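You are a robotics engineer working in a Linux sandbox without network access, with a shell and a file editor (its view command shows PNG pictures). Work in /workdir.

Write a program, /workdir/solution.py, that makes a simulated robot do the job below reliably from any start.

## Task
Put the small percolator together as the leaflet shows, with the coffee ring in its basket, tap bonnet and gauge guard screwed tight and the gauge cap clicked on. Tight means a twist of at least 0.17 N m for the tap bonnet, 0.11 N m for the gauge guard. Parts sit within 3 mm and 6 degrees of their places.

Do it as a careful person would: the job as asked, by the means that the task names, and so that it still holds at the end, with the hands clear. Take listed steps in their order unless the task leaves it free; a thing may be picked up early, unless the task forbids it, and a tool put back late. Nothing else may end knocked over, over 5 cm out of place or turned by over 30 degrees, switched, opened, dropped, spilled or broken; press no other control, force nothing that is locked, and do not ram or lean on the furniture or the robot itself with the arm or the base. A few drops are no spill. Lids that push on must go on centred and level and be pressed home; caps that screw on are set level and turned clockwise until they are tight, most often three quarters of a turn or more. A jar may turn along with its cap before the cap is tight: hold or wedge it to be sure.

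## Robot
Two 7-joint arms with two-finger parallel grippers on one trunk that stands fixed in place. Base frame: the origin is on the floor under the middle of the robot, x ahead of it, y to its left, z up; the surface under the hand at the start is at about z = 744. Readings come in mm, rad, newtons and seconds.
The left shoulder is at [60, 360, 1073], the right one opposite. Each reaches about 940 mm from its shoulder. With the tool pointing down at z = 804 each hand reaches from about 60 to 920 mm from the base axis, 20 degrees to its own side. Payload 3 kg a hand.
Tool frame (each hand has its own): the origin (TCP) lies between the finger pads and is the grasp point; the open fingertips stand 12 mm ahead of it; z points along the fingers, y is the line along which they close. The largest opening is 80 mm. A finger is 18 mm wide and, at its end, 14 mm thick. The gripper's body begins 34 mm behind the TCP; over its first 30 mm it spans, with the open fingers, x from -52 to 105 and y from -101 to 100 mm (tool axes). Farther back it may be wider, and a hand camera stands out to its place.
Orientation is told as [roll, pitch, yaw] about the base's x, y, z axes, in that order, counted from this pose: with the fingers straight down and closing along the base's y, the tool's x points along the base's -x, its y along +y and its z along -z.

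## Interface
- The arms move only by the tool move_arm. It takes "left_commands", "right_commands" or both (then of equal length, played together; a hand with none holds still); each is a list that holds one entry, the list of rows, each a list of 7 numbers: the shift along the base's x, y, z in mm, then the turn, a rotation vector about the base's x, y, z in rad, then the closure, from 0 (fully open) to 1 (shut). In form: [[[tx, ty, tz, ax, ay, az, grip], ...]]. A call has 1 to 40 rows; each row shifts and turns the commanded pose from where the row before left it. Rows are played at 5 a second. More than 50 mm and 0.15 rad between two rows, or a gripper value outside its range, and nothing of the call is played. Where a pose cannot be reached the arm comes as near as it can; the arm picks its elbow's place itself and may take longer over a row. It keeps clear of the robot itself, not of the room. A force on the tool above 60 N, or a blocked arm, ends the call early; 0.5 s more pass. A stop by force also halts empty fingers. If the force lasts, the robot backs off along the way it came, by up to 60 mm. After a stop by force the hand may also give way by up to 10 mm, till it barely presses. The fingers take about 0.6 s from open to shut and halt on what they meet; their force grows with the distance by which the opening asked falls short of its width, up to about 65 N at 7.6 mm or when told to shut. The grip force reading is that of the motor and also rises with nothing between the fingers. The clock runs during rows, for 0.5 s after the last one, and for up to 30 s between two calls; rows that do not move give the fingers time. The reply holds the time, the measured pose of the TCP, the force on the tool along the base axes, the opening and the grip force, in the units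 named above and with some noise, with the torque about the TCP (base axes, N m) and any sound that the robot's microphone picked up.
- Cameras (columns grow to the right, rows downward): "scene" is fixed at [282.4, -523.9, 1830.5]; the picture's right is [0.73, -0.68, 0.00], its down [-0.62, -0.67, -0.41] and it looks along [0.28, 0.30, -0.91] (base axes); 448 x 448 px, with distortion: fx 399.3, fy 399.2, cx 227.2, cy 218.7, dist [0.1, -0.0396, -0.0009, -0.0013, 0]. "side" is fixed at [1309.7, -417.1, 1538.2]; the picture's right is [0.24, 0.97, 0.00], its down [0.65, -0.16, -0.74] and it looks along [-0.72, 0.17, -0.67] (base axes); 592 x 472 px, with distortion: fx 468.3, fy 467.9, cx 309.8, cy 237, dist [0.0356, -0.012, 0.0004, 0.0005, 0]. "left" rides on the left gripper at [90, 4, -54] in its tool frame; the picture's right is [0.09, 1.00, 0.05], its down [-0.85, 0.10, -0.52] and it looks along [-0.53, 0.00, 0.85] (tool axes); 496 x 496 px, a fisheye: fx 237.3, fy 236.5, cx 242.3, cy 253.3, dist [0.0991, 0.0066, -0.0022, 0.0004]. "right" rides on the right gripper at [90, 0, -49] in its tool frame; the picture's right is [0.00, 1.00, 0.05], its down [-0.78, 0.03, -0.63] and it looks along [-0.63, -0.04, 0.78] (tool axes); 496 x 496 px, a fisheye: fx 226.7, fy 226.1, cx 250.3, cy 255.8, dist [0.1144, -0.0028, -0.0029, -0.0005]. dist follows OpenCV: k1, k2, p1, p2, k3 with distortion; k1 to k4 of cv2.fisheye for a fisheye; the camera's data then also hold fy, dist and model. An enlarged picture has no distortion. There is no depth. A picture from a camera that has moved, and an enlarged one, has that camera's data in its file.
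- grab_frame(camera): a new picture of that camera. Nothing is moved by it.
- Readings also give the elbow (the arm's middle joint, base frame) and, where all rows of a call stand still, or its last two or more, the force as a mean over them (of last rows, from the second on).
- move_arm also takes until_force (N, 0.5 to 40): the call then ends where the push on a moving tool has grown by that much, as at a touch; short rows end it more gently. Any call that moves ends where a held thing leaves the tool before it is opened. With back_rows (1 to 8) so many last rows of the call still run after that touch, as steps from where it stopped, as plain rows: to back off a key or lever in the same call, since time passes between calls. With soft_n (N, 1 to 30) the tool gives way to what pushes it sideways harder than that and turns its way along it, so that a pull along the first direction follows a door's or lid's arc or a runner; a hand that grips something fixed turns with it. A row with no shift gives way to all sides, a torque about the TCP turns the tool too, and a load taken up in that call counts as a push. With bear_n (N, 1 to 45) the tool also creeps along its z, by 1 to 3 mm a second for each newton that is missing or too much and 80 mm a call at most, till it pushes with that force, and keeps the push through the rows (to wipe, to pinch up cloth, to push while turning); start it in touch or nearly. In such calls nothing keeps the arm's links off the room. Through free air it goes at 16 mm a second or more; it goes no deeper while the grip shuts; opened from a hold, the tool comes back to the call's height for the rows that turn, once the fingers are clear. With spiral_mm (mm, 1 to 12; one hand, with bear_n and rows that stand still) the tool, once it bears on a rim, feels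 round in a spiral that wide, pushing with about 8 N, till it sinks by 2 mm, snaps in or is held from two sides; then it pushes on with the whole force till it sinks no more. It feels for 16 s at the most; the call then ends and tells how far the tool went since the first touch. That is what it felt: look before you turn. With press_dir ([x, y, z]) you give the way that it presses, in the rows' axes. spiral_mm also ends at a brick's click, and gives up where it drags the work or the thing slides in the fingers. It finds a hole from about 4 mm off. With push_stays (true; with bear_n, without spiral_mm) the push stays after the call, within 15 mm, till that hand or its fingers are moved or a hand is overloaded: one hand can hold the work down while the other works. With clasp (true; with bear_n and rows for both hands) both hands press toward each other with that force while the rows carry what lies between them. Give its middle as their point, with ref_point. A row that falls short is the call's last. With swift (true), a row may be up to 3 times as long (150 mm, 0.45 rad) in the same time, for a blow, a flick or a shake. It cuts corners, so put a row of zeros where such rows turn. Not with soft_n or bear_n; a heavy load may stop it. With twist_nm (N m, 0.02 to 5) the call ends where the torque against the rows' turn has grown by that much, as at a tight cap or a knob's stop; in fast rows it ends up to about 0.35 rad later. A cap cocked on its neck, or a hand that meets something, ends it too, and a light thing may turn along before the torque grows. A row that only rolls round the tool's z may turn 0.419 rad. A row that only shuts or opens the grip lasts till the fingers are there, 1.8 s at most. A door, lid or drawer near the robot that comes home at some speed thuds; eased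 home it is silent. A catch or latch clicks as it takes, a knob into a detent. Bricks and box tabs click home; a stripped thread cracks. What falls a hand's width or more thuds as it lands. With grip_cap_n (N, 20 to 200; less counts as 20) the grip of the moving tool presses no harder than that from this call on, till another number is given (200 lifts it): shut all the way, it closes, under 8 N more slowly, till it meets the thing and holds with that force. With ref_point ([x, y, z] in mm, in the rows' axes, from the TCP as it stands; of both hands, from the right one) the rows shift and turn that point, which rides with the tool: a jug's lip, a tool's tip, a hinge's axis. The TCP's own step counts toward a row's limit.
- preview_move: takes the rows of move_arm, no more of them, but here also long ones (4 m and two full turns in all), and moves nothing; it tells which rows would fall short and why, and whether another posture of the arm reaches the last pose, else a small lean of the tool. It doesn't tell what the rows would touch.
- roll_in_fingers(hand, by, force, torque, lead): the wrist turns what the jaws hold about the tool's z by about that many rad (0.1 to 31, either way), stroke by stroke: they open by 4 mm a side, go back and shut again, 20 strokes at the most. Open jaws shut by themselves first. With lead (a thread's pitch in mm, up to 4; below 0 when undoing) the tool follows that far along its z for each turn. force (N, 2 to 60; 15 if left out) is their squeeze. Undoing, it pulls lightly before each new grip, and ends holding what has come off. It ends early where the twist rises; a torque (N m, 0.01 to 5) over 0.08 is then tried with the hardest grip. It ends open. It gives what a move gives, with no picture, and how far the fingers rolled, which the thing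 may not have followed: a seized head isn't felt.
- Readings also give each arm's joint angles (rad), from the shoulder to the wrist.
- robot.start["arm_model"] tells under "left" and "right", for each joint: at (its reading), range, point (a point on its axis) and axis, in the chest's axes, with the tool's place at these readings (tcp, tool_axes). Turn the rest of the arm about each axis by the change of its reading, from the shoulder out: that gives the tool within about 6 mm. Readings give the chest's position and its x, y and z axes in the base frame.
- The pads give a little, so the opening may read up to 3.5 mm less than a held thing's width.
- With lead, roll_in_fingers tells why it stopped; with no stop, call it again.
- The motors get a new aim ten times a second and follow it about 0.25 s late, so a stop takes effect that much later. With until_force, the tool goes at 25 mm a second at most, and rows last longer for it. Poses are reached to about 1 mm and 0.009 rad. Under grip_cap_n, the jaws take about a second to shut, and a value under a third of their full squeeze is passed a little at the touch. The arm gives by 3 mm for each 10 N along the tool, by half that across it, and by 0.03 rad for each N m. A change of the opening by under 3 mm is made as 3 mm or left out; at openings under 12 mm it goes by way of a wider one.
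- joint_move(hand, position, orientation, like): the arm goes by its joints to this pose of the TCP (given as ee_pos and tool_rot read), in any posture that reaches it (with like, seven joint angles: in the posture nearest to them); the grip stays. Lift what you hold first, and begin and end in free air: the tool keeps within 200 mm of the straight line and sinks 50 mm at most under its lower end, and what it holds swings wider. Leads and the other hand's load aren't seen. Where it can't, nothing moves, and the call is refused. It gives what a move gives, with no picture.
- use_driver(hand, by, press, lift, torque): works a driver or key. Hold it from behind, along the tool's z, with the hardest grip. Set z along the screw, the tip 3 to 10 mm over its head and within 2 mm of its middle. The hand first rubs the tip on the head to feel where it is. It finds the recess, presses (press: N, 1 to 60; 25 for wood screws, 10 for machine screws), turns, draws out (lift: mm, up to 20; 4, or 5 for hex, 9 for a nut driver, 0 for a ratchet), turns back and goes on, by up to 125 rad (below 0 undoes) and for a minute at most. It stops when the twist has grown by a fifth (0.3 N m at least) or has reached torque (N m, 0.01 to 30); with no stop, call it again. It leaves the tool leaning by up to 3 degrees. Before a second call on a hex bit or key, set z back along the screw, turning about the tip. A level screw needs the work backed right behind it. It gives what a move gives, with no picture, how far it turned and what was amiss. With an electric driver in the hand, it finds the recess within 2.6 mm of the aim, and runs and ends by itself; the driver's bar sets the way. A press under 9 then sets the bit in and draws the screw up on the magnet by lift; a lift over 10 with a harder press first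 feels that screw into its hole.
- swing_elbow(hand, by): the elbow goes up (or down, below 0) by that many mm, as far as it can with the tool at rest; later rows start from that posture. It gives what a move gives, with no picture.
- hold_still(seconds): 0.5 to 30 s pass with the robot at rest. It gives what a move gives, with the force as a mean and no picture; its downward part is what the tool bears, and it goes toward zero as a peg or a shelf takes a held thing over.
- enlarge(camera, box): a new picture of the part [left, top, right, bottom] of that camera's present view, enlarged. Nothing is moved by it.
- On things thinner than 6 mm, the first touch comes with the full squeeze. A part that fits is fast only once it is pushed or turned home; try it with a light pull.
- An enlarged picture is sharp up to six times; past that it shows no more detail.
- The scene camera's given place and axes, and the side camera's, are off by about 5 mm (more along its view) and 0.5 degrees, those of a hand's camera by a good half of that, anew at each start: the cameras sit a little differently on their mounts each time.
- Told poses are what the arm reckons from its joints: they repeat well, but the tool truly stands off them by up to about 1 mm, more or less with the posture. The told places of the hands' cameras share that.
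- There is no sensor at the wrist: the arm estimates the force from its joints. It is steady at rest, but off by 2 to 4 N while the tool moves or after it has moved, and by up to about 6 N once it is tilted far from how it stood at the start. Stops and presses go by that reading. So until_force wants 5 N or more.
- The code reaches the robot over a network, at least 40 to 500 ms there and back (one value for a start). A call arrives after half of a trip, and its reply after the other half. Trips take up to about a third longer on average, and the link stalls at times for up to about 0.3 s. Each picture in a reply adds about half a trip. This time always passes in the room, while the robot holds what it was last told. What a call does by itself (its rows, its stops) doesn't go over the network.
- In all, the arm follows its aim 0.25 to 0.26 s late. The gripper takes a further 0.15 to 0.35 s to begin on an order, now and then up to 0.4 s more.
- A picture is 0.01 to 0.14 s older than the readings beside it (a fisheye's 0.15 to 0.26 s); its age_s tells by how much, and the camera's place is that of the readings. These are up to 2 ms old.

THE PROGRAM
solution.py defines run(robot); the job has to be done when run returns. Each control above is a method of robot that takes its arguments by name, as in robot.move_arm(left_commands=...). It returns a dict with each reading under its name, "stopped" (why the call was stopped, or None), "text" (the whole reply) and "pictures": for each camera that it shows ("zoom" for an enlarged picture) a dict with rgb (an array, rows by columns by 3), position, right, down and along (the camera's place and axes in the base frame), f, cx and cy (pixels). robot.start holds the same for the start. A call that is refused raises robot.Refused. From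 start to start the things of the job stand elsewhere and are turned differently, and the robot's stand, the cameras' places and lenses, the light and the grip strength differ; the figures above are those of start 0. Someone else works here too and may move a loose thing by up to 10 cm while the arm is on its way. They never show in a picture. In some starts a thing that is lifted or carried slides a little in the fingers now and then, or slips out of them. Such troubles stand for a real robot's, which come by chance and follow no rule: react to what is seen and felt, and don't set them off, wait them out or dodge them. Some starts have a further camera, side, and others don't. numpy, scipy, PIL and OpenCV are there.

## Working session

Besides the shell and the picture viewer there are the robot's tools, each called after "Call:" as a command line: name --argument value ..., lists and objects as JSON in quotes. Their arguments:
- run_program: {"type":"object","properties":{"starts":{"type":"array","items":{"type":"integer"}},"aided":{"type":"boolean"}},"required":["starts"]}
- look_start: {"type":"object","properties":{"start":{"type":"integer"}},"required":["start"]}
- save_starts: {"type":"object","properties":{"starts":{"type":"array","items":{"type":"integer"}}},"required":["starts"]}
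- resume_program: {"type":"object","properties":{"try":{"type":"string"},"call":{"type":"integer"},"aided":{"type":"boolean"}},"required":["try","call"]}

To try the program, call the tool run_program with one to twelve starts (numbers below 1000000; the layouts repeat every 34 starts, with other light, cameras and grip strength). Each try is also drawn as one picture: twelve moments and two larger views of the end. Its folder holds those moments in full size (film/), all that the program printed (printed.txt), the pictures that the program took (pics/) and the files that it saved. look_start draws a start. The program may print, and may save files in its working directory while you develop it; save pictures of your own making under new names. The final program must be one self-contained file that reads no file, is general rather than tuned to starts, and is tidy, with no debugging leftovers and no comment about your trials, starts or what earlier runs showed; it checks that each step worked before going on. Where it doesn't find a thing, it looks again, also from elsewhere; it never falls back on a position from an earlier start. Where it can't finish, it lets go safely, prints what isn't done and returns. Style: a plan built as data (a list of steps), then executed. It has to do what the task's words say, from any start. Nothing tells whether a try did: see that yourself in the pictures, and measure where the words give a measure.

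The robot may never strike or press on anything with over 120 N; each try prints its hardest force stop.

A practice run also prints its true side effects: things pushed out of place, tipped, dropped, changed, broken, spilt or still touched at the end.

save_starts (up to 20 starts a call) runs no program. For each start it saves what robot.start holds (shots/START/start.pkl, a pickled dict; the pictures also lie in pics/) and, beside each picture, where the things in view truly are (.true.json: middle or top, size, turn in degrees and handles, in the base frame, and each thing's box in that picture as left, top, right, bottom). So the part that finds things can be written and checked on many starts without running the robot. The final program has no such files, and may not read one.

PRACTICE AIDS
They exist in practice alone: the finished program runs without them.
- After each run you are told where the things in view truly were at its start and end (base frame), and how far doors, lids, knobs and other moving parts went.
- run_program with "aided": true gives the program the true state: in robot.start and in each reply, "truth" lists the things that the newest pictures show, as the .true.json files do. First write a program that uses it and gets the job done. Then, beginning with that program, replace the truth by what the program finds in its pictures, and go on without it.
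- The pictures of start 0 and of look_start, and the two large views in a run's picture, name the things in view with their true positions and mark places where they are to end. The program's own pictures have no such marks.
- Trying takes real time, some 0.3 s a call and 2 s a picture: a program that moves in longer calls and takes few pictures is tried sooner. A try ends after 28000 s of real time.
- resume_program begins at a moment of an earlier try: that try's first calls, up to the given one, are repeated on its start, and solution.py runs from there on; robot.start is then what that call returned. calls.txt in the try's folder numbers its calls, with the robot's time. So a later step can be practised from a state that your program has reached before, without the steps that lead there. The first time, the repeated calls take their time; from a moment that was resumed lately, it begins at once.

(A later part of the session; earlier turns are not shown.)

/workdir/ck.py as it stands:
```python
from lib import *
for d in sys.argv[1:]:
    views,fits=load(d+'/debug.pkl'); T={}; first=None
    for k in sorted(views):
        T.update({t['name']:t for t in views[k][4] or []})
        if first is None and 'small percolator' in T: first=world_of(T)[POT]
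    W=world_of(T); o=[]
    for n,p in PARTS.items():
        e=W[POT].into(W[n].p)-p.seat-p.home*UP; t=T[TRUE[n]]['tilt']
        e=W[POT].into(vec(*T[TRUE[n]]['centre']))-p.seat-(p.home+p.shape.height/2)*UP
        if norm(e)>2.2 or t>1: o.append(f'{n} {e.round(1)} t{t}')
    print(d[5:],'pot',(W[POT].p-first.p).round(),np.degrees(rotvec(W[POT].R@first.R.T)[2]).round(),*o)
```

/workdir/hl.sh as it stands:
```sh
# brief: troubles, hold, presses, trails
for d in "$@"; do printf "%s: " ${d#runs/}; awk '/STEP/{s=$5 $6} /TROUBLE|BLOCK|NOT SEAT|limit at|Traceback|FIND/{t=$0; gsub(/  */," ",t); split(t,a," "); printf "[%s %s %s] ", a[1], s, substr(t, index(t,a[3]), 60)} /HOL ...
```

```bash
cd /workdir && cat mk.sh && sh mk.sh && wc -l dev/*.py solution.py && cat dev/j_job.py
```

```text
cd /workdir/dev
F="a_geom.py b_kin.py c_shapes.py c_things.py c_parts.py d_vision.py d_hand.py e_plan.py g_scene.py h_planner.py f_arm.py i_scout.py j_job.py"
if [ "$1" = final ]; then cat $F | grep -v '#D$' > ../solution.py; else cat $F z_debug.py "$@" > ../solution.py; fi
python -c "import ast;ast.parse(open('../solution.py').read())" && wc -l ../solution.py; python -m pyflakes ../solution.py 2>/dev/null | head
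2312 ../solution.py
   142 dev/a_geom.py
    75 dev/b_kin.py
    46 dev/base0.py
    47 dev/c_parts.py
   185 dev/c_shapes.py
    58 dev/c_shapes_old.py
    90 dev/c_things.py
    27 dev/d_hand.py
   218 dev/d_vision.py
    16 dev/e1.py
    51 dev/e2.py
    17 dev/e3.py
    13 dev/e4.py
    26 dev/e5.py
    40 dev/e6.py
   160 dev/e_plan.py
   198 dev/f_arm.py
    98 dev/g_exp.py
   154 dev/g_scene.py
   117 dev/h_exp.py
   205 dev/h_planner.py
   187 dev/i_scout.py
   547 dev/j_job.py
    18 dev/x1.py
    40 dev/x2.py
     1 dev/x3.py
     1 dev/x4.py
     8 dev/x5.py
    12 dev/x6.py
    45 dev/xe.py
    12 dev/xr.py
     2 dev/xv.py
    77 dev/z_debug.py
  2312 solution.py
  5245 total
# ---------------------------------------------------------------- the job

THREAD = rad(1050)  # so far the bonnet and the guard turn freely
NUDGE = rad(7)      # by so much they are turned at a time once they go stiffly
STIFF = 0.12        # which they do from this twist on, in N m
DRAG = 0.14         # from this twist on the pot may turn along
PIVOT = 10 * UP     # about this point of it the seat cup can lean in the tap


class Job(Scout):
    def __init__(self, robot):
        super().__init__(robot)
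        self.turned = dict.fromkeys(PARTS, 0.0)

    def approach(self, part):
        """Brings a hand right over the part, looking on the way; tells the move that it is to make."""
        scene, ready, sought = self.scene, None, set()
        self.unwind()
        for attempt in range(8):
            if part.name not in scene.poses and not self.find(part.name, scene.last[part.name], SHOVE + 60):
                raise DeadEnd(f"the {part.name} was not found")
            move = self.planner.move(part)
            if not move and scene.at_seat(part, scene.poses[part.name]):
                raise DeadEnd(f"the {part.name} does not sit right and cannot be reached")
            if not move:
                scene.forget(part.name)
                raise Trouble(f"neither hand can bring the {part.name} to its place")
            hand, take = move.hand, move.take
            D.log(" plan", hand.side, "direct" if move.direct else "RELAY", np.degrees(take.angles).round(), np.degrees(move.put.angles).round(), move.cost)  #D
            if hand is ready and hand.offset(take) < 10:
                return move
            ready, planned = None, scene.cloud(part.name).mean(0)
            low = max(scene.cloud(part.name)[:, 2].max() + 32, scene.table + 80, take.p[2] + 35)
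            if abs(hand.gap - part.width - part.play) > 2:
                hand.open(part.width + part.play)
            for height in [scene.table + CLEAR] * int(low < scene.table + CLEAR - 30) + [low]:
                self.travel(hand, take.shifted((height - take.p[2]) * UP))
                if not self.review(hand, take.p, sought):
                    break
            else:
                hand.first_view = hand.zoom(scene.cloud(part.name))
                if not scene.refine(part.name, [hand.first_view], 4, FAINT):
                    scene.forget(part.name)
                    continue
                ready, shift = hand, scene.cloud(part.name).mean(0) - planned
                if attempt > 1 and norm(shift) < 2:
                    return replace(move, take=take.shifted(shift))
        raise Trouble(f"no hand got over the {part.name}")

    def square_up(self, hand, part, middle):
        """Turns the open hand round a ring till it faces a flat of its wall, where the fingers shut farthest.

        Held at a corner, the ring jams on the inner finger and falls askew."""
        within, yaws, gaps = hand.aim.shifted(-middle), vec(-3, -1, 1, 3) * pi / 4 / part.flats, []
        for yaw in yaws:
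            hand.go(upright(middle, yaw) @ within)
            hand.shut(GRIP)
            gaps.append(hand.gap)
            hand.open(part.width + RELEASE + 2)
        hand.go(upright(middle, np.angle(-np.exp(1j * part.flats * yaws) @ gaps) / part.flats) @ within)
        hand.zoom(middle + circle(50, 0)); D.log("  FACING", (D.T.get("coffee filter ring", {}).get("yaw", np.nan) - np.degrees(hand.stance.yaw)) % 30 - 15, gaps)  #D

    def take(self, part, move):
        """Goes down and grips the part; tells where it was seen just before."""
        hand, scene, pose = move.hand, self.scene, self.scene.poses[part.name]
        above = move.take.shifted((hand.aim.p[2] - move.take.p[2] - 8) * UP).pose
        hand.play(line(hand.aim, above, 5) + line(above, move.take.pose, 5), until_force=TOUCH)
        if hand.pose.p[2] > move.take.p[2] + 5:
            raise Trouble(f"the hand met something over the {part.name}")
        things, views = scene.things(part.name), [hand.first_view, hand.zoom(scene.cloud(part.name))]
        fit = Fitting(part.shape, pose, views, (1.5, 1.5, 1.5) + (0.03 * fallen(pose),) * 3, things).solve(2.5)
        D.fit("at", part.name, fit, pose, views[1].tool)  #D
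        if scene.fit(part.name, fit.pose, views[1:], 1).match < FAINT:
            scene.forget(part.name)
            raise Trouble(f"the {part.name} was not where the hand came down")
        grasp = pose.into(move.take.p)[2] * UP
        miss = (move.take.p - hand.pose.p + fit.pose.out(grasp) - pose.out(grasp)) * (1, 1, 0)
        if norm(miss) > 1.5:
            hand.shift(miss, 2, until_force=TOUCH)
        if part.flats:
            self.square_up(hand, part, fit.pose.p)
        hand.shut(GRIP)
        held = hand.pose.inverse() @ fit.pose
        hand.part, hand.held = part, held.shifted(vec(0, -held.out(grasp)[1] - part.aside, 0))
        scene.forget(part.name)
        D.log("  shut gap", hand.gap, "miss", miss)  #D
        try:
            hand.feel() if scene.at_seat(part, pose) else hand.refit(things, 0.5)
        except Trouble:
            self.let_go(hand)
            raise
        return fit.pose

    def let_go(self, hand):
        """Opens the fingers and draws them up clear of the part; if it clings to one, they go back and open wider."""
        scene, part, pose, low = self.scene, hand.part, hand.pose @ hand.held, hand.pose
        hand.part = None
        scene.note(part.name, pose)
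        clear = max(scene.cloud(part.name)[:, 2].max() + 32, low.p[2] + 25)
        for play in (RELEASE, 22, 38):
            if play > RELEASE:
                hand.go(low, 3, until_force=TOUCH)
            hand.open(part.width + play)
            hand.shift((clear - hand.aim.p[2]) * UP, 12)
            if not hand.trails(part, pose, scene.things(part.name)):
                return

    def set_down(self, hand, planned=None):
        """Sets the held part on a free spot, as near as may be to the planned stance."""
        part, scene = hand.part, self.scene
        spots = scene.free_spots(part)
        for height in (45, 30):
            stances = self.planner.rests(hand, part, hand.held, scene.relief(), spots)
            if not stances:
                raise Trouble(f"there is no free spot for the {part.name}")
            planned = min(stances, key=lambda stance: stance.cost + (planned is not None and stance.distance(planned)))
            self.travel(hand, planned.shifted(height * UP))
            with suppress(Trouble):
                hand.refit(scene.things(), 1.5)
        hand.play(line(hand.aim, planned.shifted(5 * UP).pose, 5)
                  + line(planned.shifted(5 * UP).pose, planned.shifted(-1.5 * UP).pose, 1.3), until_force=TOUCH)
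        self.let_go(hand)

    def fit_pot(self, part, views, reaches, pinned=False):
        """Finds the pot anew, most exactly at the part's seat, or if pinned just how it is turned about that.

        Tells False if it is missing from these views."""
        scene, fit = self.scene, best_of([])
        guess = scene.poses[POT].shifted((scene.table - scene.poses[POT].p[2]) / 2 * UP)
        for reach in reaches:
            doubt = (0.3, 0.3, 0.5, 0, 0, 0.01 * reach) if pinned else (0.7 * reach, 0.7 * reach, 1.0, 0, 0, 0.005 * reach)
            fit = Fitting(SHAPES[POT], guess, views, doubt, scene.things(POT), scene.seat(part, part.entry)).solve(reach)
            D.fit("pot", POT, fit, scene.poses[POT], views[-1].tool, part.seat + part.entry * UP)  #D
            near = norm(fit.pose.out(part.seat) - guess.out(part.seat)) < 2.5
            if fit.match > (FAINT if near else 0.42) and (near or fit.sight > 0.1):
                scene.note(POT, fit.pose)
                return True
        return fit.sight < 0.1

    def mouth(self, part, views):
        """Where the part enters what it goes onto."""
        scene = self.scene
        if part.onto == POT:
            return scene.seat(part, part.entry).p
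        onto, pose = PARTS[part.onto], scene.poses[part.onto]
        doubt = (2, 2, 0.8, 0.004, 0.004, 0) if onto.thread else (0.6, 0.6, 0.8, 0.012, 0.012, 0)
        fit = Fitting(onto.shape, pose, views, doubt, scene.things(onto.name), pose).solve(4)
        D.fit("onto", onto.name, fit, pose, views[-1].tool, (part.entry - onto.home) * UP)  #D
        if fit.match > FAINT:
            scene.note_with_pot(onto.name, fit.pose) if onto.thread else scene.note(onto.name, fit.pose)
        elif onto.thread:
            raise PotGone(f"the {onto.name} is not where it was")
        return scene.poses[onto.name].out((part.entry - onto.home) * UP)

    def hover(self, hand):
        """The stance in which the held part hangs over its seat, and how far it can go down from there."""
        part = hand.part
        puts = self.planner.puts(hand, part, hand.held, self.planner.room(part))
        for put in sorted(puts, key=lambda put: put.cost + min(2, hand.offset(put) / 20) + hand.offset(put) / 900):
            depth = self.scene.seat(part, part.entry + HOVER).p[2] - (put.pose @ hand.held).p[2]
            hover = put.shifted(depth * UP)
            if hand.offset(hover) < 10 or self.way(hand, hand.stance, hover):
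                return hover, depth
        raise Trouble(f"the {part.name} cannot reach its place as it lies in the fingers")

    def line_up(self, hand):
        """Holds the part over its seat and looks at both; tells where it enters and how low its foot can go."""
        part, scene, wide = hand.part, self.scene, hand.part.shape.radius > 40
        hover, _ = self.hover(hand)
        steps = [(part.shape.radius + 8) * level(hover.yaw + swing) for swing in (0, 0.6, -0.6, 1.2, -1.2) if wide]
        asides = [hover.shifted(step + 42 * UP) for step in steps]
        self.travel(hand, next((aside for aside in asides if self.planner.fits(hand, aside)), hover.shifted(42 * UP)))
        around = scene.seat(part, part.entry).out(np.r_[circle(24, 0), circle(24, -40)])
        hand.refit(scene.things(), 1.2)
        views = [hand.past_part(view) for view in (hand.frame(), hand.zoom(around, 60 * wide + 5))]
        if not self.fit_pot(part, views, (4, 10, 25)):
            raise PotGone("the pot is not where it was")
        hover, depth = self.hover(hand)
        self.travel(hand, hover)
        near = hand.zoom(np.r_[around, (hand.pose @ hand.held).out(part.shape.cloud)], 20 * wide + 4)
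        hand.refit(scene.things(), 0.8, near)
        views = views[not wide:] + [hand.past_part(near)]
        self.fit_pot(part, views, (2,))
        mouth = self.mouth(part, views)
        return mouth, mouth[2] + HOVER - depth

    def lower(self, hand, mouth, floor):
        """Lowers the held part upright through the mouth; tells the height of its foot in the pot."""
        part, scene = hand.part, self.scene
        base = mouth[2] - part.entry
        floor += np.interp(floor - base - part.rest, (0.4, 0.6, 8), (-2.5, 0, 1))
        R = attitude(vec(hand.stance.yaw, *righting(hand.held)))
        centre = scene.seat(part, 0).p if part.onto == "pump stem" else mouth
        heights = [mouth[2] + HOVER] * 2
        while heights[-1] > floor:
            slow = heights[-1] > mouth[2] - 22 or heights[-1] < max(floor, base + part.inside * part.push) + 12
            heights.append(max(floor, heights[-1] - (1.5 if slow else 5)))
        shares = np.interp(heights, (mouth[2] - 45, mouth[2] - 15), (1, 0))
        poses = [Pose(vec(*(mouth + share * (centre - mouth))[:2], height) - R @ hand.held.p, R)
                 for share, height in zip(shares, heights)]
        hand.play(line(hand.aim, poses[0], 3) + poses[1:], until_force=TOUCH)
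        D.log("  lowered to", (hand.pose @ hand.held).p[2] - base, "floor", floor - base, "off", ((hand.pose @ hand.held).p - mouth)[:2], "F", hand.reading("ft_force"))  #D
        hand.refit(scene.things(), 0.6)
        D.truly(part)  #D
        return (hand.pose @ hand.held).p[2] - base

    def twist_in(self, hand):
        """Works the held part home by turning it to and fro; a straight push would tip the pot."""
        part, foot, (low, high) = hand.part, (hand.pose @ hand.held).p, self.planner.leeway(hand)
        depth, within = foot[2] - self.scene.seat(part, part.home - 3).p[2], hand.aim.shifted(-foot)
        yaws = np.r_[span(0, high, 0.135), span(high, low, 0.135), span(low, 0, 0.135)][1:]
        count = ceil(depth / (4.4 * (high - low))) * len(yaws)
        hand.play([upright(foot - depth * min(1, k / count) * UP, yaws[k % len(yaws)]) @ within
                   for k in range(count + len(yaws))], until_force=13)
        D.log("  twisted", (hand.pose @ hand.held).out(32 * UP), "to", (hand.pose @ hand.held).p[2] - self.scene.poses[POT].p[2], "F", hand.reading("ft_force"), "gap", hand.gap); hand.zoom((hand.pose @ hand.held).out(part.shape.cloud), 20); D.truly(part)  #D

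    def press(self, hand):
        """Presses the held part, harder as long as it is not home, till it sinks no more."""
        part, force, before = hand.part, 18, np.inf
        for _ in range(7):
            hand.bear(force, grip_cap_n=2.4 * force)
            short = (hand.pose @ hand.held).p[2] - self.scene.seat(part, part.home).p[2]
            D.log("  pressed", force, "short", short, "F", hand.reading("ft_force"), "gap", hand.gap)  #D
            if short < 2.5 and before - short < 0.8:
                break
            before, force = short, min(force + 9 * (short > 0.5 or force < 20), 51)
        hand.bear(5)
        D.log("  eased short", (hand.pose @ hand.held).p[2] - self.scene.seat(part, part.home).p[2], "F", hand.reading("ft_force"))  #D

    def press_top(self, hand, part):
        """Presses on a part's top with the shut fingertips, harder and harder unless it clicks; in a grip it would slide."""
        top, R = self.scene.poses[part.name].out(part.shape.height * UP), hand.aim.R
        tip = R @ vec(np.clip(-80 * R[2, 0], -8.8, 8.8), 0, 12)
< truncated lines 275-289 >
...tells whether it does."""
        other, way, held = self.other(hand), None, False
        try:
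            with suppress(Trouble):
                for hold in self.planner.holds(hand)([*map(stance_of, poses)])[:6]:
                    self.park(other)
                    way = self.way(other, other.stance, hold)
                    if way and apart(bulk(other.chain, way), bulk(hand.chain, [hand.stance])).min() > 40:
                        D.log("  HOLD", other.side, np.degrees(hold.angles), apart(bulk(other.chain, way), bulk(hand.chain, [hand.stance])).min())  #D
                        other.open(0)
                        other.follow(way)
                        other.shift(-18 * UP, 1.3, until_force=TOUCH)
                        other.bear(36, push_stays=True)
                        D.log("  holds", other.pose.p - hold.p, other.reading("ft_force"))  #D
                        held = other.reading("ft_force")[2] > 25
                        break
            yield held
        finally:
            if way:
                other.shift(50 * UP, 5)
                self.park(other)

    def seat(self, hand, seen=None):
        """Lets go of a part that has found its way in, and brings it home if it takes a push.

        A rubber part that was seen to lean is righted first."""
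        part, pose = hand.part, hand.pose @ hand.held
        if part.soft:
            with self.pot_held(hand, [hand.aim]) as held:
                hand.shut(FIRM_GRIP)
                if seen:
                    hand.go(Pose(seen.out(PIVOT), turn(np.cross(pose.axis, UP))) @ hand.aim.shifted(-pose.out(PIVOT)), 0.7)
                self.press(hand) if held else self.twist_in(hand)
        self.let_go(hand)
        if part.push and not part.soft:
            self.press_top(hand, part)

    def insert(self, hand):
        part = hand.part
        for peck in ((0, 0), (-1.1, 0), (1.1, 0), (0, -0.9), (0, 0.9), (-2.2, 0), (2.2, 0)):
            mouth, floor = self.line_up(hand)
            height = self.lower(hand, upright(mouth, hand.stance.yaw).out(vec(*peck, 0)), floor)
            if height < part.inside:
                return self.seat(hand)
            D.log("  BLOCKED", height)  #D
            hand.shift((part.entry + HOVER - height) * UP, 6)
        raise Trouble(f"the {part.name} did not go in")

    def inspect(self, hand, part, height):
        """Looks from where the hand is, and in doubt from higher up, whether the part sits at this height."""
        scene, shape, views = self.scene, part.shape, []
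        doubt = (3 if part.slack > 3 else 0.6,) * 2 + (0.6 if part.flats else 2.5,)
        for rise in (0, 45):
            if rise:
                hand.shift(rise * UP)
            cloud = scene.seat(part, height).out(np.r_[shape.cloud, circle(22, -40), circle(22, part.entry - height)])
            views += [hand.zoom(cloud)] + ([hand.frame()] if part.seat is AXIS else [])
            scene.note(part.name, scene.seat(part, height))
            if part.onto != "gauge guard":
                self.fit_pot(part, views, (2,))
            seat = scene.seat(part, height)
            fit = best_of(Fitting(shape, seat @ upright(lift * UP, 2 * pi * k / shape.spins), views,
                                  doubt + (0.015, 0.015, 0.4 * (shape.spins > 1)), scene.things(part.name)).solve(4)
                          for lift in span(0, (part.entry - height) * bool(rise), 9) for k in range(shape.spins))
            off = seat.into(fit.pose.out(shape.middle)) - shape.middle
            off[2] = max(off[2], off[2] / 3)  # a part cannot sink below its seat
            D.fit("inspect", part.name, fit, seat); D.log("  off", off, np.degrees(fit.pose.lean)); D.truly(part)  #D
            if fit.match > (FAINT if rise else 0.42) and norm(off) < (part.slack if rise else 2.8) and fit.pose.lean < rad(5.5):
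                scene.note(part.name, fit.pose)
                if part.flats and norm(off) > 4.5:
                    print(f"Not quite done: the {part.name} lies {norm(off):.0f} mm off its place, out of the fingers' reach.")
                return True
        if fit.match > SEEN:
            scene.note(part.name, fit.pose)
        else:
            scene.forget(part.name)
        return False

    def recover(self):
        """Gets both hands empty and up into free air."""
        for hand in self.hands:
            if part := hand.part:
                self.scene.last[part.name] = hand.pose.p
                hand.play([hand.aim] * 3)
                if hand.gap < EMPTY:
                    hand.part = None
                elif self.scene.depth(part, hand.pose @ hand.held) < part.inside:
                    self.let_go(hand)
            if hand.aim.p[2] < self.scene.table + HIGH - 40:
                hand.shift(40 * UP, 10)
            if hand.part:
                self.set_down(hand)

    def back_off(self):
        """Leaves the stances in which something went wrong, and shuns them from now on."""
        self.planner.failed += [hand.stance for hand in self.hands]
        with suppress(Trouble):
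            self.recover()
            self.unwind()

    def fit(self, name):
        """Takes a part to its seat, trying anew till it is seen to sit there."""
        part, scene, reason, tries = PARTS[name], self.scene, "it did not sit right", 0
        self.planner.failed.clear()
        for hand in self.hands:
            hand.clicked = False
        for _ in range(10):
            try:
                self.recover() if any(hand.part for hand in self.hands) else None
                move = self.approach(part)
                hand, wedged = move.hand, scene.wedged(part)
                seen = self.take(part, move)
                if wedged:
                    self.seat(hand, seen)
                else:
                    hand.follow([hand.stance.shifted(height * UP) for height in (4, 10, 18, 30)])
                    if not move.direct:
                        self.set_down(hand, move.put)
                        continue
                    self.insert(hand)
                tries += 1
                if self.inspect(hand, part, part.rest) and (
                        any(hand.clicked for hand in self.hands) if part.click
                        else not part.push or tries > 2 or scene.depth(part) < part.home + 1.8):
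                    return scene.seated.append(name)
                D.log("  NOT SEATED")  #D
            except DeadEnd:
                raise
            except Trouble as trouble:
                reason = trouble
                D.log("  TROUBLE", trouble)  #D
                self.back_off()
                if isinstance(trouble, PotGone):
                    self.find_pot([], SHOVE)
        raise DeadEnd(reason)

    def plumb(self, name):
        """Looks from above whether a part that can lean in its seat stands straight, and straightens it if not."""
        part, scene, tried = PARTS[name], self.scene, []
        for limit in np.radians([3, 4, 5, 5.5]):
            views = [self.visit(scene.poses[name].p, CLEAR + 50, tried).zoom(scene.cloud(name), 12)]
            self.fit_pot(part, views, (3,))
            seat = scene.seat(part, part.home)
            fit = Fitting(part.shape, seat, views, (0.2, 0.2, 0.4, 0.06, 0.06, 0), scene.things(name), seat.shifted(PIVOT)).solve(4)
            D.fit("plumb", name, fit, seat); D.truly(part)  #D
            if fit.match > FAINT:
                scene.note(name, fit.pose)
                if fit.pose.lean < limit:
                    return
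                with suppress(Trouble):
                    move = self.approach(part)
                    self.seat(move.hand, self.take(part, move))
                self.recover()
                scene.note(name, seat)
                tried.clear()
        print(f"Not quite done: the {name} is not seen to stand straight.")

    def centre(self, hand, part, views, swung=False):
        """Looks where a part on its thread stands now; the pot has gone with it, and may have swung round it."""
        scene, pose, spins = self.scene, self.scene.poses[part.name], part.shape.spins
        views.append(hand.zoom(scene.cloud(part.name)))
        fit = best_of(Fitting(part.shape, upright(pose.p, 2 * pi * k / spins), views[-2:], (2, 2, 1, 0, 0, 0.3 * (spins > 1)),
                              scene.things(part.name)).solve(4) for k in range(spins))
        D.fit("centre", part.name, fit, pose, hand.pose, part.bite * UP); D.truly(part)  #D
        if fit.match < FAINT:
            raise Trouble(f"the {part.name} is not seen on its thread")
        scene.note_with_pot(part.name, fit.pose)
        if swung or norm((fit.pose.p - pose.p)[:2]) > 1.2:
            self.fit_pot(part, [hand.frame()], (12,), pinned=True)
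            scene.note(part.name, fit.pose)

    @contextmanager
    def engaged(self, part, firm=False, hold=False):
        """Has an open hand round a part on its thread; tells the hand, its pose by the angle turned, and the greatest angle."""
        scene, views, clear = self.scene, [], (part.shape.height - part.bite + 25) * UP
        self.unwind()
        hand, stance, sweep = self.planner.sweep(part, firm, hold)
        within = scene.seat(part, part.home).inverse() @ stance.pose

        def arc(angle):
            return Pose(scene.poses[part.name].p, scene.poses[POT].R) @ upright(AXIS, -angle) @ within

        hand.open(part.width + part.play - 2)
        self.travel(hand, stance_of(arc(0).shifted(clear)))
        self.centre(hand, part, views, firm)
        hand.go(arc(0), 5, until_force=TOUCH)
        if hand.pose.p[2] > arc(0).p[2] + 5:
            raise Trouble(f"the hand did not get down round the {part.name}")
        self.centre(hand, part, views, firm)
        yield hand, arc, sweep
        hand.shift(clear, 12)
        self.centre(hand, part, [], True)

    def stroke(self, hand, part, poses, grip):
        """Grips a part, turns it through the poses and lets go; tells the twist that it bore, and the push aside."""
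        hand.shut(grip, poses[1:] + poses[-1:] * 2)
        twist, push, gripped = hand.reading("ft_torque"), hand.reading("ft_force"), hand.gap > part.width - 5
        hand.open(part.width + part.play - 2)
        self.turned[part.name] += gripped * norm(rotvec(poses[-1].R @ poses[0].R.T))
        D.log("  stroke", round(np.degrees(norm(rotvec(poses[-1].R @ poses[0].R.T)))), "grip", grip, "F", push - hand.reading("ft_force"), "T", twist[2], "twist", gripped * (twist - hand.reading("ft_torque"))[2])  #D
        return gripped * (twist - hand.reading("ft_torque"))[2], norm((push - hand.reading("ft_force"))[:2])

    def run_down(self, part):
        """Turns a part by long and light strokes till its thread is nearly used up, or till it goes stiffly."""
        with self.engaged(part) as (hand, arc, sweep):
            stiff = 0
            for count in range(ceil(THREAD / sweep) + 12):
                angle = NUDGE if stiff else min(sweep, THREAD - self.turned[part.name])
                twist, push = self.stroke(hand, part, [*map(arc, span(0, angle, 0.14))], LIGHT_GRIP)
                stiff, look, views = (stiff + 1) * (twist > STIFF), count % 3 == 0 or push > 3, []
                if stiff > 2 or self.turned[part.name] > THREAD - NUDGE:
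                    break
                if look:
                    self.centre(hand, part, views)
                hand.play(line(hand.aim, arc(angle), 5) + [*map(arc, span(angle, 0, 0.145)[1:])])
                if look:
                    self.centre(hand, part, views)
                    hand.go(arc(0))

    def tighten(self, part, twist):
        """Turns a part by short and firm strokes, with the pot held where it might turn along too soon; tells the hand.

        It is tight once it has twice borne well over this twist, or has borne that and dragged the pot round."""
        scene, squeeze, felt, hold = self.scene, 620, [0.0], twist > DRAG
        with (self.engaged(part, True, hold) as (hand, arc, sweep),
              self.pot_held(hand, [arc(0), arc(sweep)]) if hold else nullcontext() as held):
            pot = scene.poses[POT]
            for _ in range(20 + ceil(max(0, THREAD - self.turned[part.name]) / sweep)):
                angle = NUDGE if felt[-1] > STIFF else sweep
                felt.append(self.stroke(hand, part, [*map(arc, span(0, angle, 0.05))], squeeze / part.width)[0])
                self.centre(hand, part, [], not held)
                swung = heading(pot.R[:, 0] @ scene.poses[POT].R) > rad(4)
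                if sorted(felt)[-2] > twist + 0.1 or felt[-1] > twist + 0.35 or swung and max(felt) > twist:
                    return hand
                if norm(scene.poses[POT].p - pot.p) > 22:
                    break
                squeeze = min(squeeze + 110 * (0.1 < felt[-1] < twist + 0.13 or len(felt) > 5), 1150)
                hand.play(line(hand.aim, arc(angle), 5) + [*map(arc, span(angle, 0, 0.145)[1:])])
            print(f"Not quite done: the {part.name} was not felt to be tight.")
        return hand

    def screw(self, name, twist):
        """Screws a part tight, and makes sure that it sits at its place then."""
        part, reason = PARTS[name], "it did not screw down"
        self.planner.failed.clear()
        for _ in range(4):
            try:
                if self.turned[name] < THREAD - NUDGE:
                    self.run_down(part)
                if self.inspect(self.tighten(part, twist), part, part.home):
                    return
            except Trouble as trouble:
                reason = trouble
                D.log("  TROUBLE", trouble)  #D
                self.back_off()
            self.scene.note(name, self.scene.seat(part, np.interp(self.turned[name], (0, THREAD), (part.rest, part.home))))
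            with suppress(Trouble):
                self.find_pot([], 40)
        raise DeadEnd(reason)

    def withdraw(self):
        """Lets go safely and takes both hands clear."""
        with suppress(Trouble):
            self.recover()
        for hand in self.hands:
            with suppress(Trouble):
                self.park(hand)


PLAN = [
    ("survey",),
    ("fit", "pump stem"),
    ("fit", "stem spring"),
    ("fit", "basket"),
    ("fit", "coffee ring"),
    ("fit", "spreader plate"),
    ("fit", "lid"),
    ("fit", "seat cup"),
    ("plumb", "seat cup"),
    ("fit", "tap spring"),
    ("fit", "bonnet"),
    ("screw", "bonnet", 0.17),
    ("fit", "gauge guard"),
    ("screw", "gauge guard", 0.11),
    ("fit", "sight tube"),
    ("fit", "gauge cap"),
]


def run(robot):
    robot = D.wrap(robot)  #D
    job = Job(robot)
    for index, (action, *details) in enumerate(PLAN):
        try:
            D.log("STEP", action, *details); D.dump(job, PLAN[index])  #D
            getattr(job, action)(*details)
        except Trouble as trouble:
            print(f"Stopped: {trouble}. Not done: " + ", ".join(" ".join(step[:2]) for step in PLAN[index:]))
            break
    job.withdraw()
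```

```bash
cd /workdir && sed -n 225,250p dev/j_job.py
```

```text
                break
            before, force = short, min(force + 9 * (short > 0.5 or force < 20), 51)
        hand.bear(5)
        D.log("  eased short", (hand.pose @ hand.held).p[2] - self.scene.seat(part, part.home).p[2], "F", hand.reading("ft_force"))  #D

    def press_top(self, hand, part):
        """Presses on a part's top with the shut fingertips, harder and harder unless it clicks; in a grip it would slide."""
        top, R = self.scene.poses[part.name].out(part.shape.height * UP), hand.aim.R
        tip = R @ vec(np.clip(-80 * R[2, 0], -8.8, 8.8), 0, 12)
        hand.open(0)
        over = Pose(top - tip + 8 * UP, R)
        hand.play(line(hand.aim, over, 5) + line(over, over.shifted(-15 * UP), 1.3), until_force=TOUCH)
        for force in (18, 32, 45) + (51,) * part.click:
            hand.bear(force)
            D.log("  pressed", force, "short", *(hand.pose.p + tip - self.scene.seat(part, part.home + part.shape.height).p)[[2, 0, 1]].round(1).tolist(), "F", hand.reading("ft_force"))  #D
            if hand.clicked:
                break
        hand.bear(5)
        hand.shift(22 * UP, 8)
        hand.open(part.width + RELEASE)

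    @contextmanager
    def pot_held(self, hand, poses):
        """Has the other hand hold the pot down by the lid's knob while this one takes these poses; tells whether it does."""
        other, way, held = self.other(hand), None, False
        try:
```

Call:
run_program --starts '[115,116,117,118,119,120]' --aided true

```text
start 115: the program ran to its end; ended at 1007 s after 652 calls; force stops 0; side effects: none; picture: runs/054_start115/film.png
truly, at the start (base frame, mm): pump stem middle [641.0, 105.0, 815.0], turned 56.0 degrees; stem spring middle [600.0, 66.0, 748.0], turned 83.0 degrees; coffee basket middle [563.0, 219.0, 765.0], turned 123.0 degrees; coffee filter ring middle [609.0, -348.0, 749.0], turned -93.0 degrees; spreader plate middle [500.0, 80.0, 748.0], turned -155.0 degrees; percolator lid middle [734.0, -437.0, 764.0], turned -130.0 degrees; tap seat cup middle [675.0, 242.0, 756.0], turned -57.0 degrees; tap spring middle [466.0, 311.0, 743.0], turned 15.0 degrees; sight tube middle [734.0, -298.0, 804.0], turned 144.0 degrees; tap bonnet middle [372.0, 217.0, 758.0], turned -26.0 degrees; gauge guard middle [763.0, -293.0, 803.0], turned -63.0 degrees; gauge cap middle [609.0, -475.0, 752.0], turned 100.0 degrees; small percolator middle [638.0, -110.0, 849.0], turned -113.0 degrees; basket tray middle [525.0, 151.0, 742.0], turned -68.0 degrees; lid tray middle [709.0, -418.0, 748.0], turned -80.0 degrees; percolator leaflet middle [837.0, 241.0, 869.0], turned -65.0 degrees
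truly, at the end (base frame, mm): pump stem middle [662.0, -122.0, 873.0], turned 55.0 degrees; stem spring middle [662.0, -122.0, 877.0], turned 82.0 degrees; coffee basket middle [662.0, -122.0, 910.0], turned 122.0 degrees; coffee filter ring middle [664.0, -124.0, 897.0], turned -106.0 degrees; spreader plate middle [662.0, -122.0, 936.0], turned -155.0 degrees; percolator lid middle [663.0, -121.0, 977.0], turned -131.0 degrees; tap seat cup middle [543.0, -69.0, 830.0], turned -72.0 degrees; tap spring middle [543.0, -69.0, 834.0], turned 43.0 degrees; sight tube middle [555.0, -173.0, 890.0], turned 145.0 degrees; tap bonnet middle [543.0, -68.0, 853.0], turned -165.0 degrees; gauge guard middle [555.0, -173.0, 881.0], turned -33.0 degrees; gauge cap middle [555.0, -173.0, 948.0], turned 101.0 degrees

start 116: the program ran to its end; ended at 1413 s after 872 calls; force stops 0; side effects: none; picture: runs/054_start116/film.png
truly, at the start (base frame, mm): pump stem middle [570.0, 200.0, 821.0], turned -84.0 degrees; stem spring middle [603.0, 199.0, 754.0], turned 131.0 degrees; coffee basket middle [507.0, 321.0, 771.0], turned -167.0 degrees; coffee filter ring middle [488.0, -237.0, 755.0], turned 163.0 degrees; spreader plate middle [424.0, 182.0, 754.0], turned -165.0 degrees; percolator lid middle [630.0, -339.0, 770.0], turned 32.0 degrees; tap seat cup middle [519.0, 202.0, 765.0], turned 114.0 degrees; tap spring middle [393.0, 84.0, 749.0], turned 125.0 degrees; sight tube middle [602.0, -214.0, 810.0], turned -107.0 degrees; tap bonnet middle [393.0, 296.0, 762.0], turned -180.0 degrees; gauge guard middle [636.0, -195.0, 809.0], turned 24.0 degrees; gauge cap middle [459.0, -315.0, 758.0], turned 10.0 degrees; basket tray middle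 [462.0, 261.0, 748.0], turned -77.0 degrees; small percolator middle [616.0, 3.0, 855.0], turned -36.0 degrees; lid tray middle [573.0, -295.0, 754.0], turned -85.0 degrees; percolator leaflet middle [845.0, 307.0, 875.0], turned -76.0 degrees
truly, at the end (base frame, mm): pump stem middle [629.0, 15.0, 879.0], turned -83.0 degrees; stem spring middle [628.0, 15.0, 883.0], turned 133.0 degrees; coffee basket middle [629.0, 15.0, 916.0], turned -169.0 degrees; coffee filter ring middle [630.0, 17.0, 903.0], turned -87.0 degrees; spreader plate middle [629.0, 15.0, 942.0], turned -162.0 degrees; percolator lid middle [630.0, 14.0, 983.0], turned 35.0 degrees; tap seat cup middle [556.0, -93.0, 835.0], turned 162.0 degrees; tap spring middle [556.0, -92.0, 839.0], turned 84.0 degrees; sight tube middle [662.0, -101.0, 896.0], turned -107.0 degrees; tap bonnet middle [556.0, -93.0, 859.0], turned -133.0 degrees; gauge guard middle [662.0, -100.0, 887.0], turned 68.0 degrees; gauge cap middle [662.0, -100.0, 953.0], turned 59.0 degrees

start 117: the program ran to its end; ended at 1109 s after 651 calls; force stops 0; side effects: none; picture: runs/054_start117/film.png
truly, at the start (base frame, mm): pump stem middle [752.0, 236.0, 817.0], turned 164.0 degrees; stem spring middle [683.0, 225.0, 750.0], turned -146.0 degrees; coffee basket middle [732.0, 366.0, 767.0], turned 178.0 degrees; coffee filter ring middle [663.0, -207.0, 751.0], turned 148.0 degrees; spreader plate middle [600.0, 266.0, 750.0], turned 76.0 degrees; percolator lid middle [768.0, -322.0, 766.0], turned 48.0 degrees; tap seat cup middle [634.0, 409.0, 761.0], turned 164.0 degrees; tap spring middle [605.0, 395.0, 749.0], turned -158.0 degrees; sight tube middle [759.0, -167.0, 806.0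], turned 27.0 degrees; tap bonnet middle [549.0, 403.0, 760.0], turned -50.0 degrees; gauge guard middle [829.0, -160.0, 805.0], turned -38.0 degrees; gauge cap middle [622.0, -292.0, 754.0], turned -16.0 degrees; basket tray middle [664.0, 323.0, 744.0], turned -91.0 degrees
truly, at the end (base frame, mm): pump stem middle [786.0, 26.0, 875.0], turned 167.0 degrees; stem spring middle [786.0, 26.0, 879.0], turned 141.0 degrees; coffee basket middle [786.0, 26.0, 911.0], turned -180.0 degrees; coffee filter ring middle [787.0, 25.0, 899.0], turned 151.0 degrees; spreader plate middle [786.0, 27.0, 938.0], turned 78.0 degrees; percolator lid middle [785.0, 25.0, 979.0], turned 50.0 degrees; tap seat cup middle [661.0, -11.0, 831.0], turned 168.0 degrees; sight tube middle [738.0, -84.0, 892.0], turned 27.0 degrees; tap bonnet middle [661.0, -10.0, 855.0], turned 168.0 degrees; gauge guard middle [737.0, -83.0, 883.0], turned -35.0 degrees; gauge cap middle [737.0, -83.0, 949.0], turned 0.0 degrees

start 118: the program ran to its end; ended at 1241 s after 660 calls; force stops 0; side effects: none; picture: runs/054_start118/film.png
truly, at the start (base frame, mm): pump stem middle [549.0, 118.0, 822.0], turned -55.0 degrees; stem spring middle [382.0, 234.0, 755.0], turned -76.0 degrees; coffee basket middle [483.0, 268.0, 772.0], turned 99.0 degrees; coffee filter ring middle [440.0, -320.0, 756.0], turned 51.0 degrees; spreader plate middle [400.0, 136.0, 755.0], turned -35.0 degrees; percolator lid middle [585.0, -396.0, 771.0], turned 84.0 degrees; tap seat cup middle [391.0, 287.0, 766.0], turned 30.0 degrees; tap spring middle [341.0, 243.0, 754.0], turned 33.0 degrees; sight tube middle [535.0, -271.0, 811.0], turned 27.0 degrees; tap bonnet middle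 [344.0, 281.0, 763.0], turned -176.0 degrees; gauge guard middle [625.0, -270.0, 810.0], turned 145.0 degrees; gauge cap middle [420.0, -484.0, 759.0], turned -104.0 degrees; small percolator middle [581.0, -81.0, 856.0], turned -96.0 degrees; basket tray middle [451.0, 193.0, 749.0], turned -84.0 degrees; percolator leaflet middle [793.0, 253.0, 876.0], turned -93.0 degrees
truly, at the end (base frame, mm): pump stem middle [607.0, -87.0, 880.0], turned -54.0 degrees; stem spring middle [607.0, -87.0, 884.0], turned -81.0 degrees; coffee basket middle [607.0, -87.0, 917.0], turned 99.0 degrees; coffee filter ring middle [607.0, -86.0, 904.0], turned 104.0 degrees; spreader plate middle [606.0, -88.0, 943.0], turned -35.0 degrees; percolator lid middle [607.0, -85.0, 984.0], turned 84.0 degrees; tap seat cup middle [477.0, -73.0, 837.0], turned 177.0 degrees; tap spring middle [477.0, -73.0, 841.0], turned -26.0 degrees; sight tube middle [520.0, -169.0, 897.0], turned 27.0 degrees; tap bonnet middle [478.0, -72.0, 860.0], turned 121.0 degrees; gauge guard middle [520.0, -168.0, 888.0], turned 130.0 degrees; gauge cap middle [520.0, -168.0, 955.0], turned -88.0 degrees

start 119: the program ran to its end; ended at 1058 s after 710 calls; force stops 0; side effects: none; picture: runs/054_start119/film.png
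truly, at the start (base frame, mm): pump stem middle [738.0, 148.0, 820.0], turned 48.0 degrees; stem spring middle [667.0, 106.0, 753.0], turned 72.0 degrees; coffee basket middle [661.0, 231.0, 769.0], turned -77.0 degrees; coffee filter ring middle [632.0, -411.0, 754.0], turned 44.0 degrees; spreader plate middle [559.0, 126.0, 753.0], turned -115.0 degrees; percolator lid middle [764.0, -483.0, 768.0], turned 125.0 degrees; tap seat cup middle [550.0, 302.0, 764.0], turned -116.0 degrees; tap spring middle [519.0, 310.0, 752.0], turned 135.0 degrees; sight tube middle [717.0, -376.0, 808.0], turned 138.0 degrees; tap bonnet middle [553.0, 231.0, 761.0], turned -2.0 degrees; gauge guard middle [793.0, -332.0, 807.0], turned -152.0 degrees; gauge cap middle [598.0, -530.0, 757.0], turned -106.0 degrees; basket tray middle [619.0, 186.0, 747.0], turned -88.0 degrees; small percolator middle [713.0, -179.0, 853.0], turned -95.0 degrees; lid tray middle [711.0, -465.0, 753.0], turned -85.0 degrees
truly, at the end (base frame, mm): pump stem middle [736.0, -184.0, 878.0], turned 49.0 degrees; stem spring middle [735.0, -184.0, 882.0], turned 73.0 degrees; coffee basket middle [736.0, -184.0, 914.0], turned -48.0 degrees; coffee filter ring middle [736.0, -185.0, 902.0], turned 15.0 degrees; spreader plate middle [736.0, -184.0, 941.0], turned -113.0 degrees; percolator lid middle [734.0, -184.0, 981.0], turned 128.0 degrees; tap seat cup middle [606.0, -177.0, 834.0], turned -72.0 degrees; tap spring middle [605.0, -177.0, 838.0], turned -163.0 degrees; sight tube middle [653.0, -271.0, 894.0], turned 138.0 degrees; tap bonnet middle [606.0, -176.0, 858.0], turned 151.0 degrees; gauge guard middle [653.0, -270.0, 885.0], turned -166.0 degrees; gauge cap middle [653.0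, -270.0, 952.0], turned -105.0 degrees

start 120: the program ran to its end; ended at 972 s after 613 calls; force stops 0; side effects: none; picture: runs/054_start120/film.png
truly, at the start (base frame, mm): pump stem middle [757.0, 156.0, 826.0], turned 112.0 degrees; stem spring middle [607.0, 302.0, 759.0], turned -150.0 degrees; coffee basket middle [709.0, 289.0, 776.0], turned 103.0 degrees; coffee filter ring middle [516.0, -355.0, 760.0], turned -59.0 degrees; spreader plate middle [604.0, 180.0, 759.0], turned 44.0 degrees; percolator lid middle [645.0, -439.0, 775.0], turned -22.0 degrees; tap seat cup middle [693.0, 169.0, 770.0], turned -52.0 degrees; tap spring middle [492.0, 239.0, 754.0], turned -29.0 degrees; sight tube middle [601.0, -295.0, 815.0], turned -4.0 degrees; tap bonnet middle [542.0, 348.0, 769.0], turned 27.0 degrees; gauge guard middle [687.0, -295.0, 814.0], turned 111.0 degrees; gauge cap middle [479.0, -473.0, 763.0], turned -161.0 degrees; small percolator middle [621.0, -86.0, 860.0], turned -143.0 degrees; lid tray middle [592.0, -399.0, 759.0], turned -87.0 degrees; basket tray middle [665.0, 239.0, 753.0], turned -89.0 degrees
truly, at the end (base frame, mm): pump stem middle [633.0, -100.0, 884.0], turned 112.0 degrees; stem spring middle [633.0, -99.0, 888.0], turned -150.0 degrees; coffee basket middle [632.0, -100.0, 921.0], turned 103.0 degrees; coffee filter ring middle [633.0, -99.0, 908.0], turned -45.0 degrees; spreader plate middle [632.0, -99.0, 947.0], turned 44.0 degrees; percolator lid middle [631.0, -100.0, 988.0], turned -23.0 degrees; tap seat cup middle [555.0, 4.0, 840.0], turned -83.0 degrees; tap spring middle [556.0, 4.0, 844.0], turned 105.0 degrees; sight tube middle [514.0, -93.0, 901.0], turned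 -18.0 degrees; tap bonnet middle [555.0, 4.0, 864.0], turned 25.0 degrees; gauge guard middle [514.0, -93.0, 892.0], turned 110.0 degrees; gauge cap middle [514.0, -93.0, 958.0], turned -162.0 degrees
```

```bash
cd /workdir && sh hl.sh runs/054* | head -120; python3 ck.py runs/054*; for d in runs/054*; do echo $d; cat $d/printed.txt | tail -3; done
```

```text
054_start115: [57  FIND coffee ring [ 706.8 -417.47 737.29] 300] [68  FIND bonnet [522.41 149.78 737.29] 300] l18:2 l32:2 l45:2 HOLD right 93.34 s18:15 s27:11 s36:-0 s36:-0 lean 0.6 HOLD left 46.09 g18:1 g32:0 
054_start116: l18:-1 l32:-1 l45:-1 HOLD left 104.61 s18:-1 s27:-1 lean 0.9 HOLD left 121.16 [514 gaugeguard FIND gauge guard [260.48 -18.51 757.82] 120.0] [530 gaugeguard FIND gauge guard [289.51 16.54 750.5 ] 180.0] [558 gaugeguard TROUBLE the gauge guard is not between the fingers] [569 gaugeguard TROUBLE the gauge guard was not where the hand came down] [570 gaugeguard FIND gauge guard [ 178.96 -266.99 762.88] 180.0] [618 gaugeguard TROUBLE the gauge guard is not between the fingers] [639 gaugeguard TROUBLE the gauge guard was not where the hand came down] [640 gaugeguard FIND gauge guard [ 345.17 -156.65 753.75] 180.0] [665 gaugeguard TROUBLE the gauge guard was not where the hand came down] [666 gaugeguard FIND gauge guard [ 342.34 -136.61 766.82] 180.0] g18:-0 g32:-1 
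054_start117: [43  FIND bonnet [662.69 322.46 738.26] 300] l18:-1 l32:-1 l45:-1 HOLD right 43.33 s18:13 s27:8 s36:-1 s36:-1 lean 1.1 [287 tapspring TROUBLE the tap spring is not seen in the fingers] [317 tapspring FIND tap spring [604.92 394.68 741.12] 180.0] [340 tapspring BLOCKED 110.03] HOLD right 55.36 g18:1 g32:0 
054_start118: [43  FIND bonnet [446.7 191.85 744.05] 300] l18:1 l32:1 l45:1 HOLD right 106.29 s18:-0 s27:-0 lean 1.4 HOLD left 74.42 g18:0 g32:0 g45:-1 
054_start119: [44  FIND spreader plate [616.14 184.2 741.73] 300] [145 basket TROUBLE the right arm was held up on its way (stopped in row] [147 basket FIND basket [660.6 229.9 825.7] 180.0] [170 basket TROUBLE the right arm was held up on its way (stopped in row] [172 basket FIND basket [664.1 207.7 860.4] 180.0] l18:1 l32:1 l45:1 HOLD right 56.01 s18:16 s27:13 s36:11 s45:3 s51:-1 s51:-1 lean 1.0 HOLD right 84.87 g18:1 g32:1 g45:-0 
054_start120: [47  FIND tap spring [663.08 238.21 747.66] 300] l18:1 l32:1 l45:1 HOLD right 99.88 s18:10 s27:-2 s27:-2 lean 1.3 HOLD right 121.0 g18:2 g32:1 g45:0 
054_start115 pot [-1. -0.  0.] -1.0 coffee ring [-1.9  1.8  0.9] t0
054_start116 pot [ -3. -10.   0.] 2.0 sight tube [2.3 0.6 0.2] t0
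054_start117 pot [-0. -2.  0.] 2.0 lid [2.5 0.2 0.3] t0
054_start118 pot [-2. -2.  0.] 0.0 spreader plate [1.1 2.2 0.3] t0
054_start119 pot [-5. -2.  0.] 2.0 lid [ 2.4  0.6 -0.8] t0 gauge guard [ 2.3 -0.4 -0.8] t0 sight tube [ 2.3  0.6 -0.8] t0 gauge cap [ 2.3 -0.4 -0.4] t0
054_start120 pot [-5.  8.  0.] 0.0 lid [1.9 1.3 0.2] t0
runs/054_start115
runs/054_start116
runs/054_start117
runs/054_start118
runs/054_start119
runs/054_start120
```

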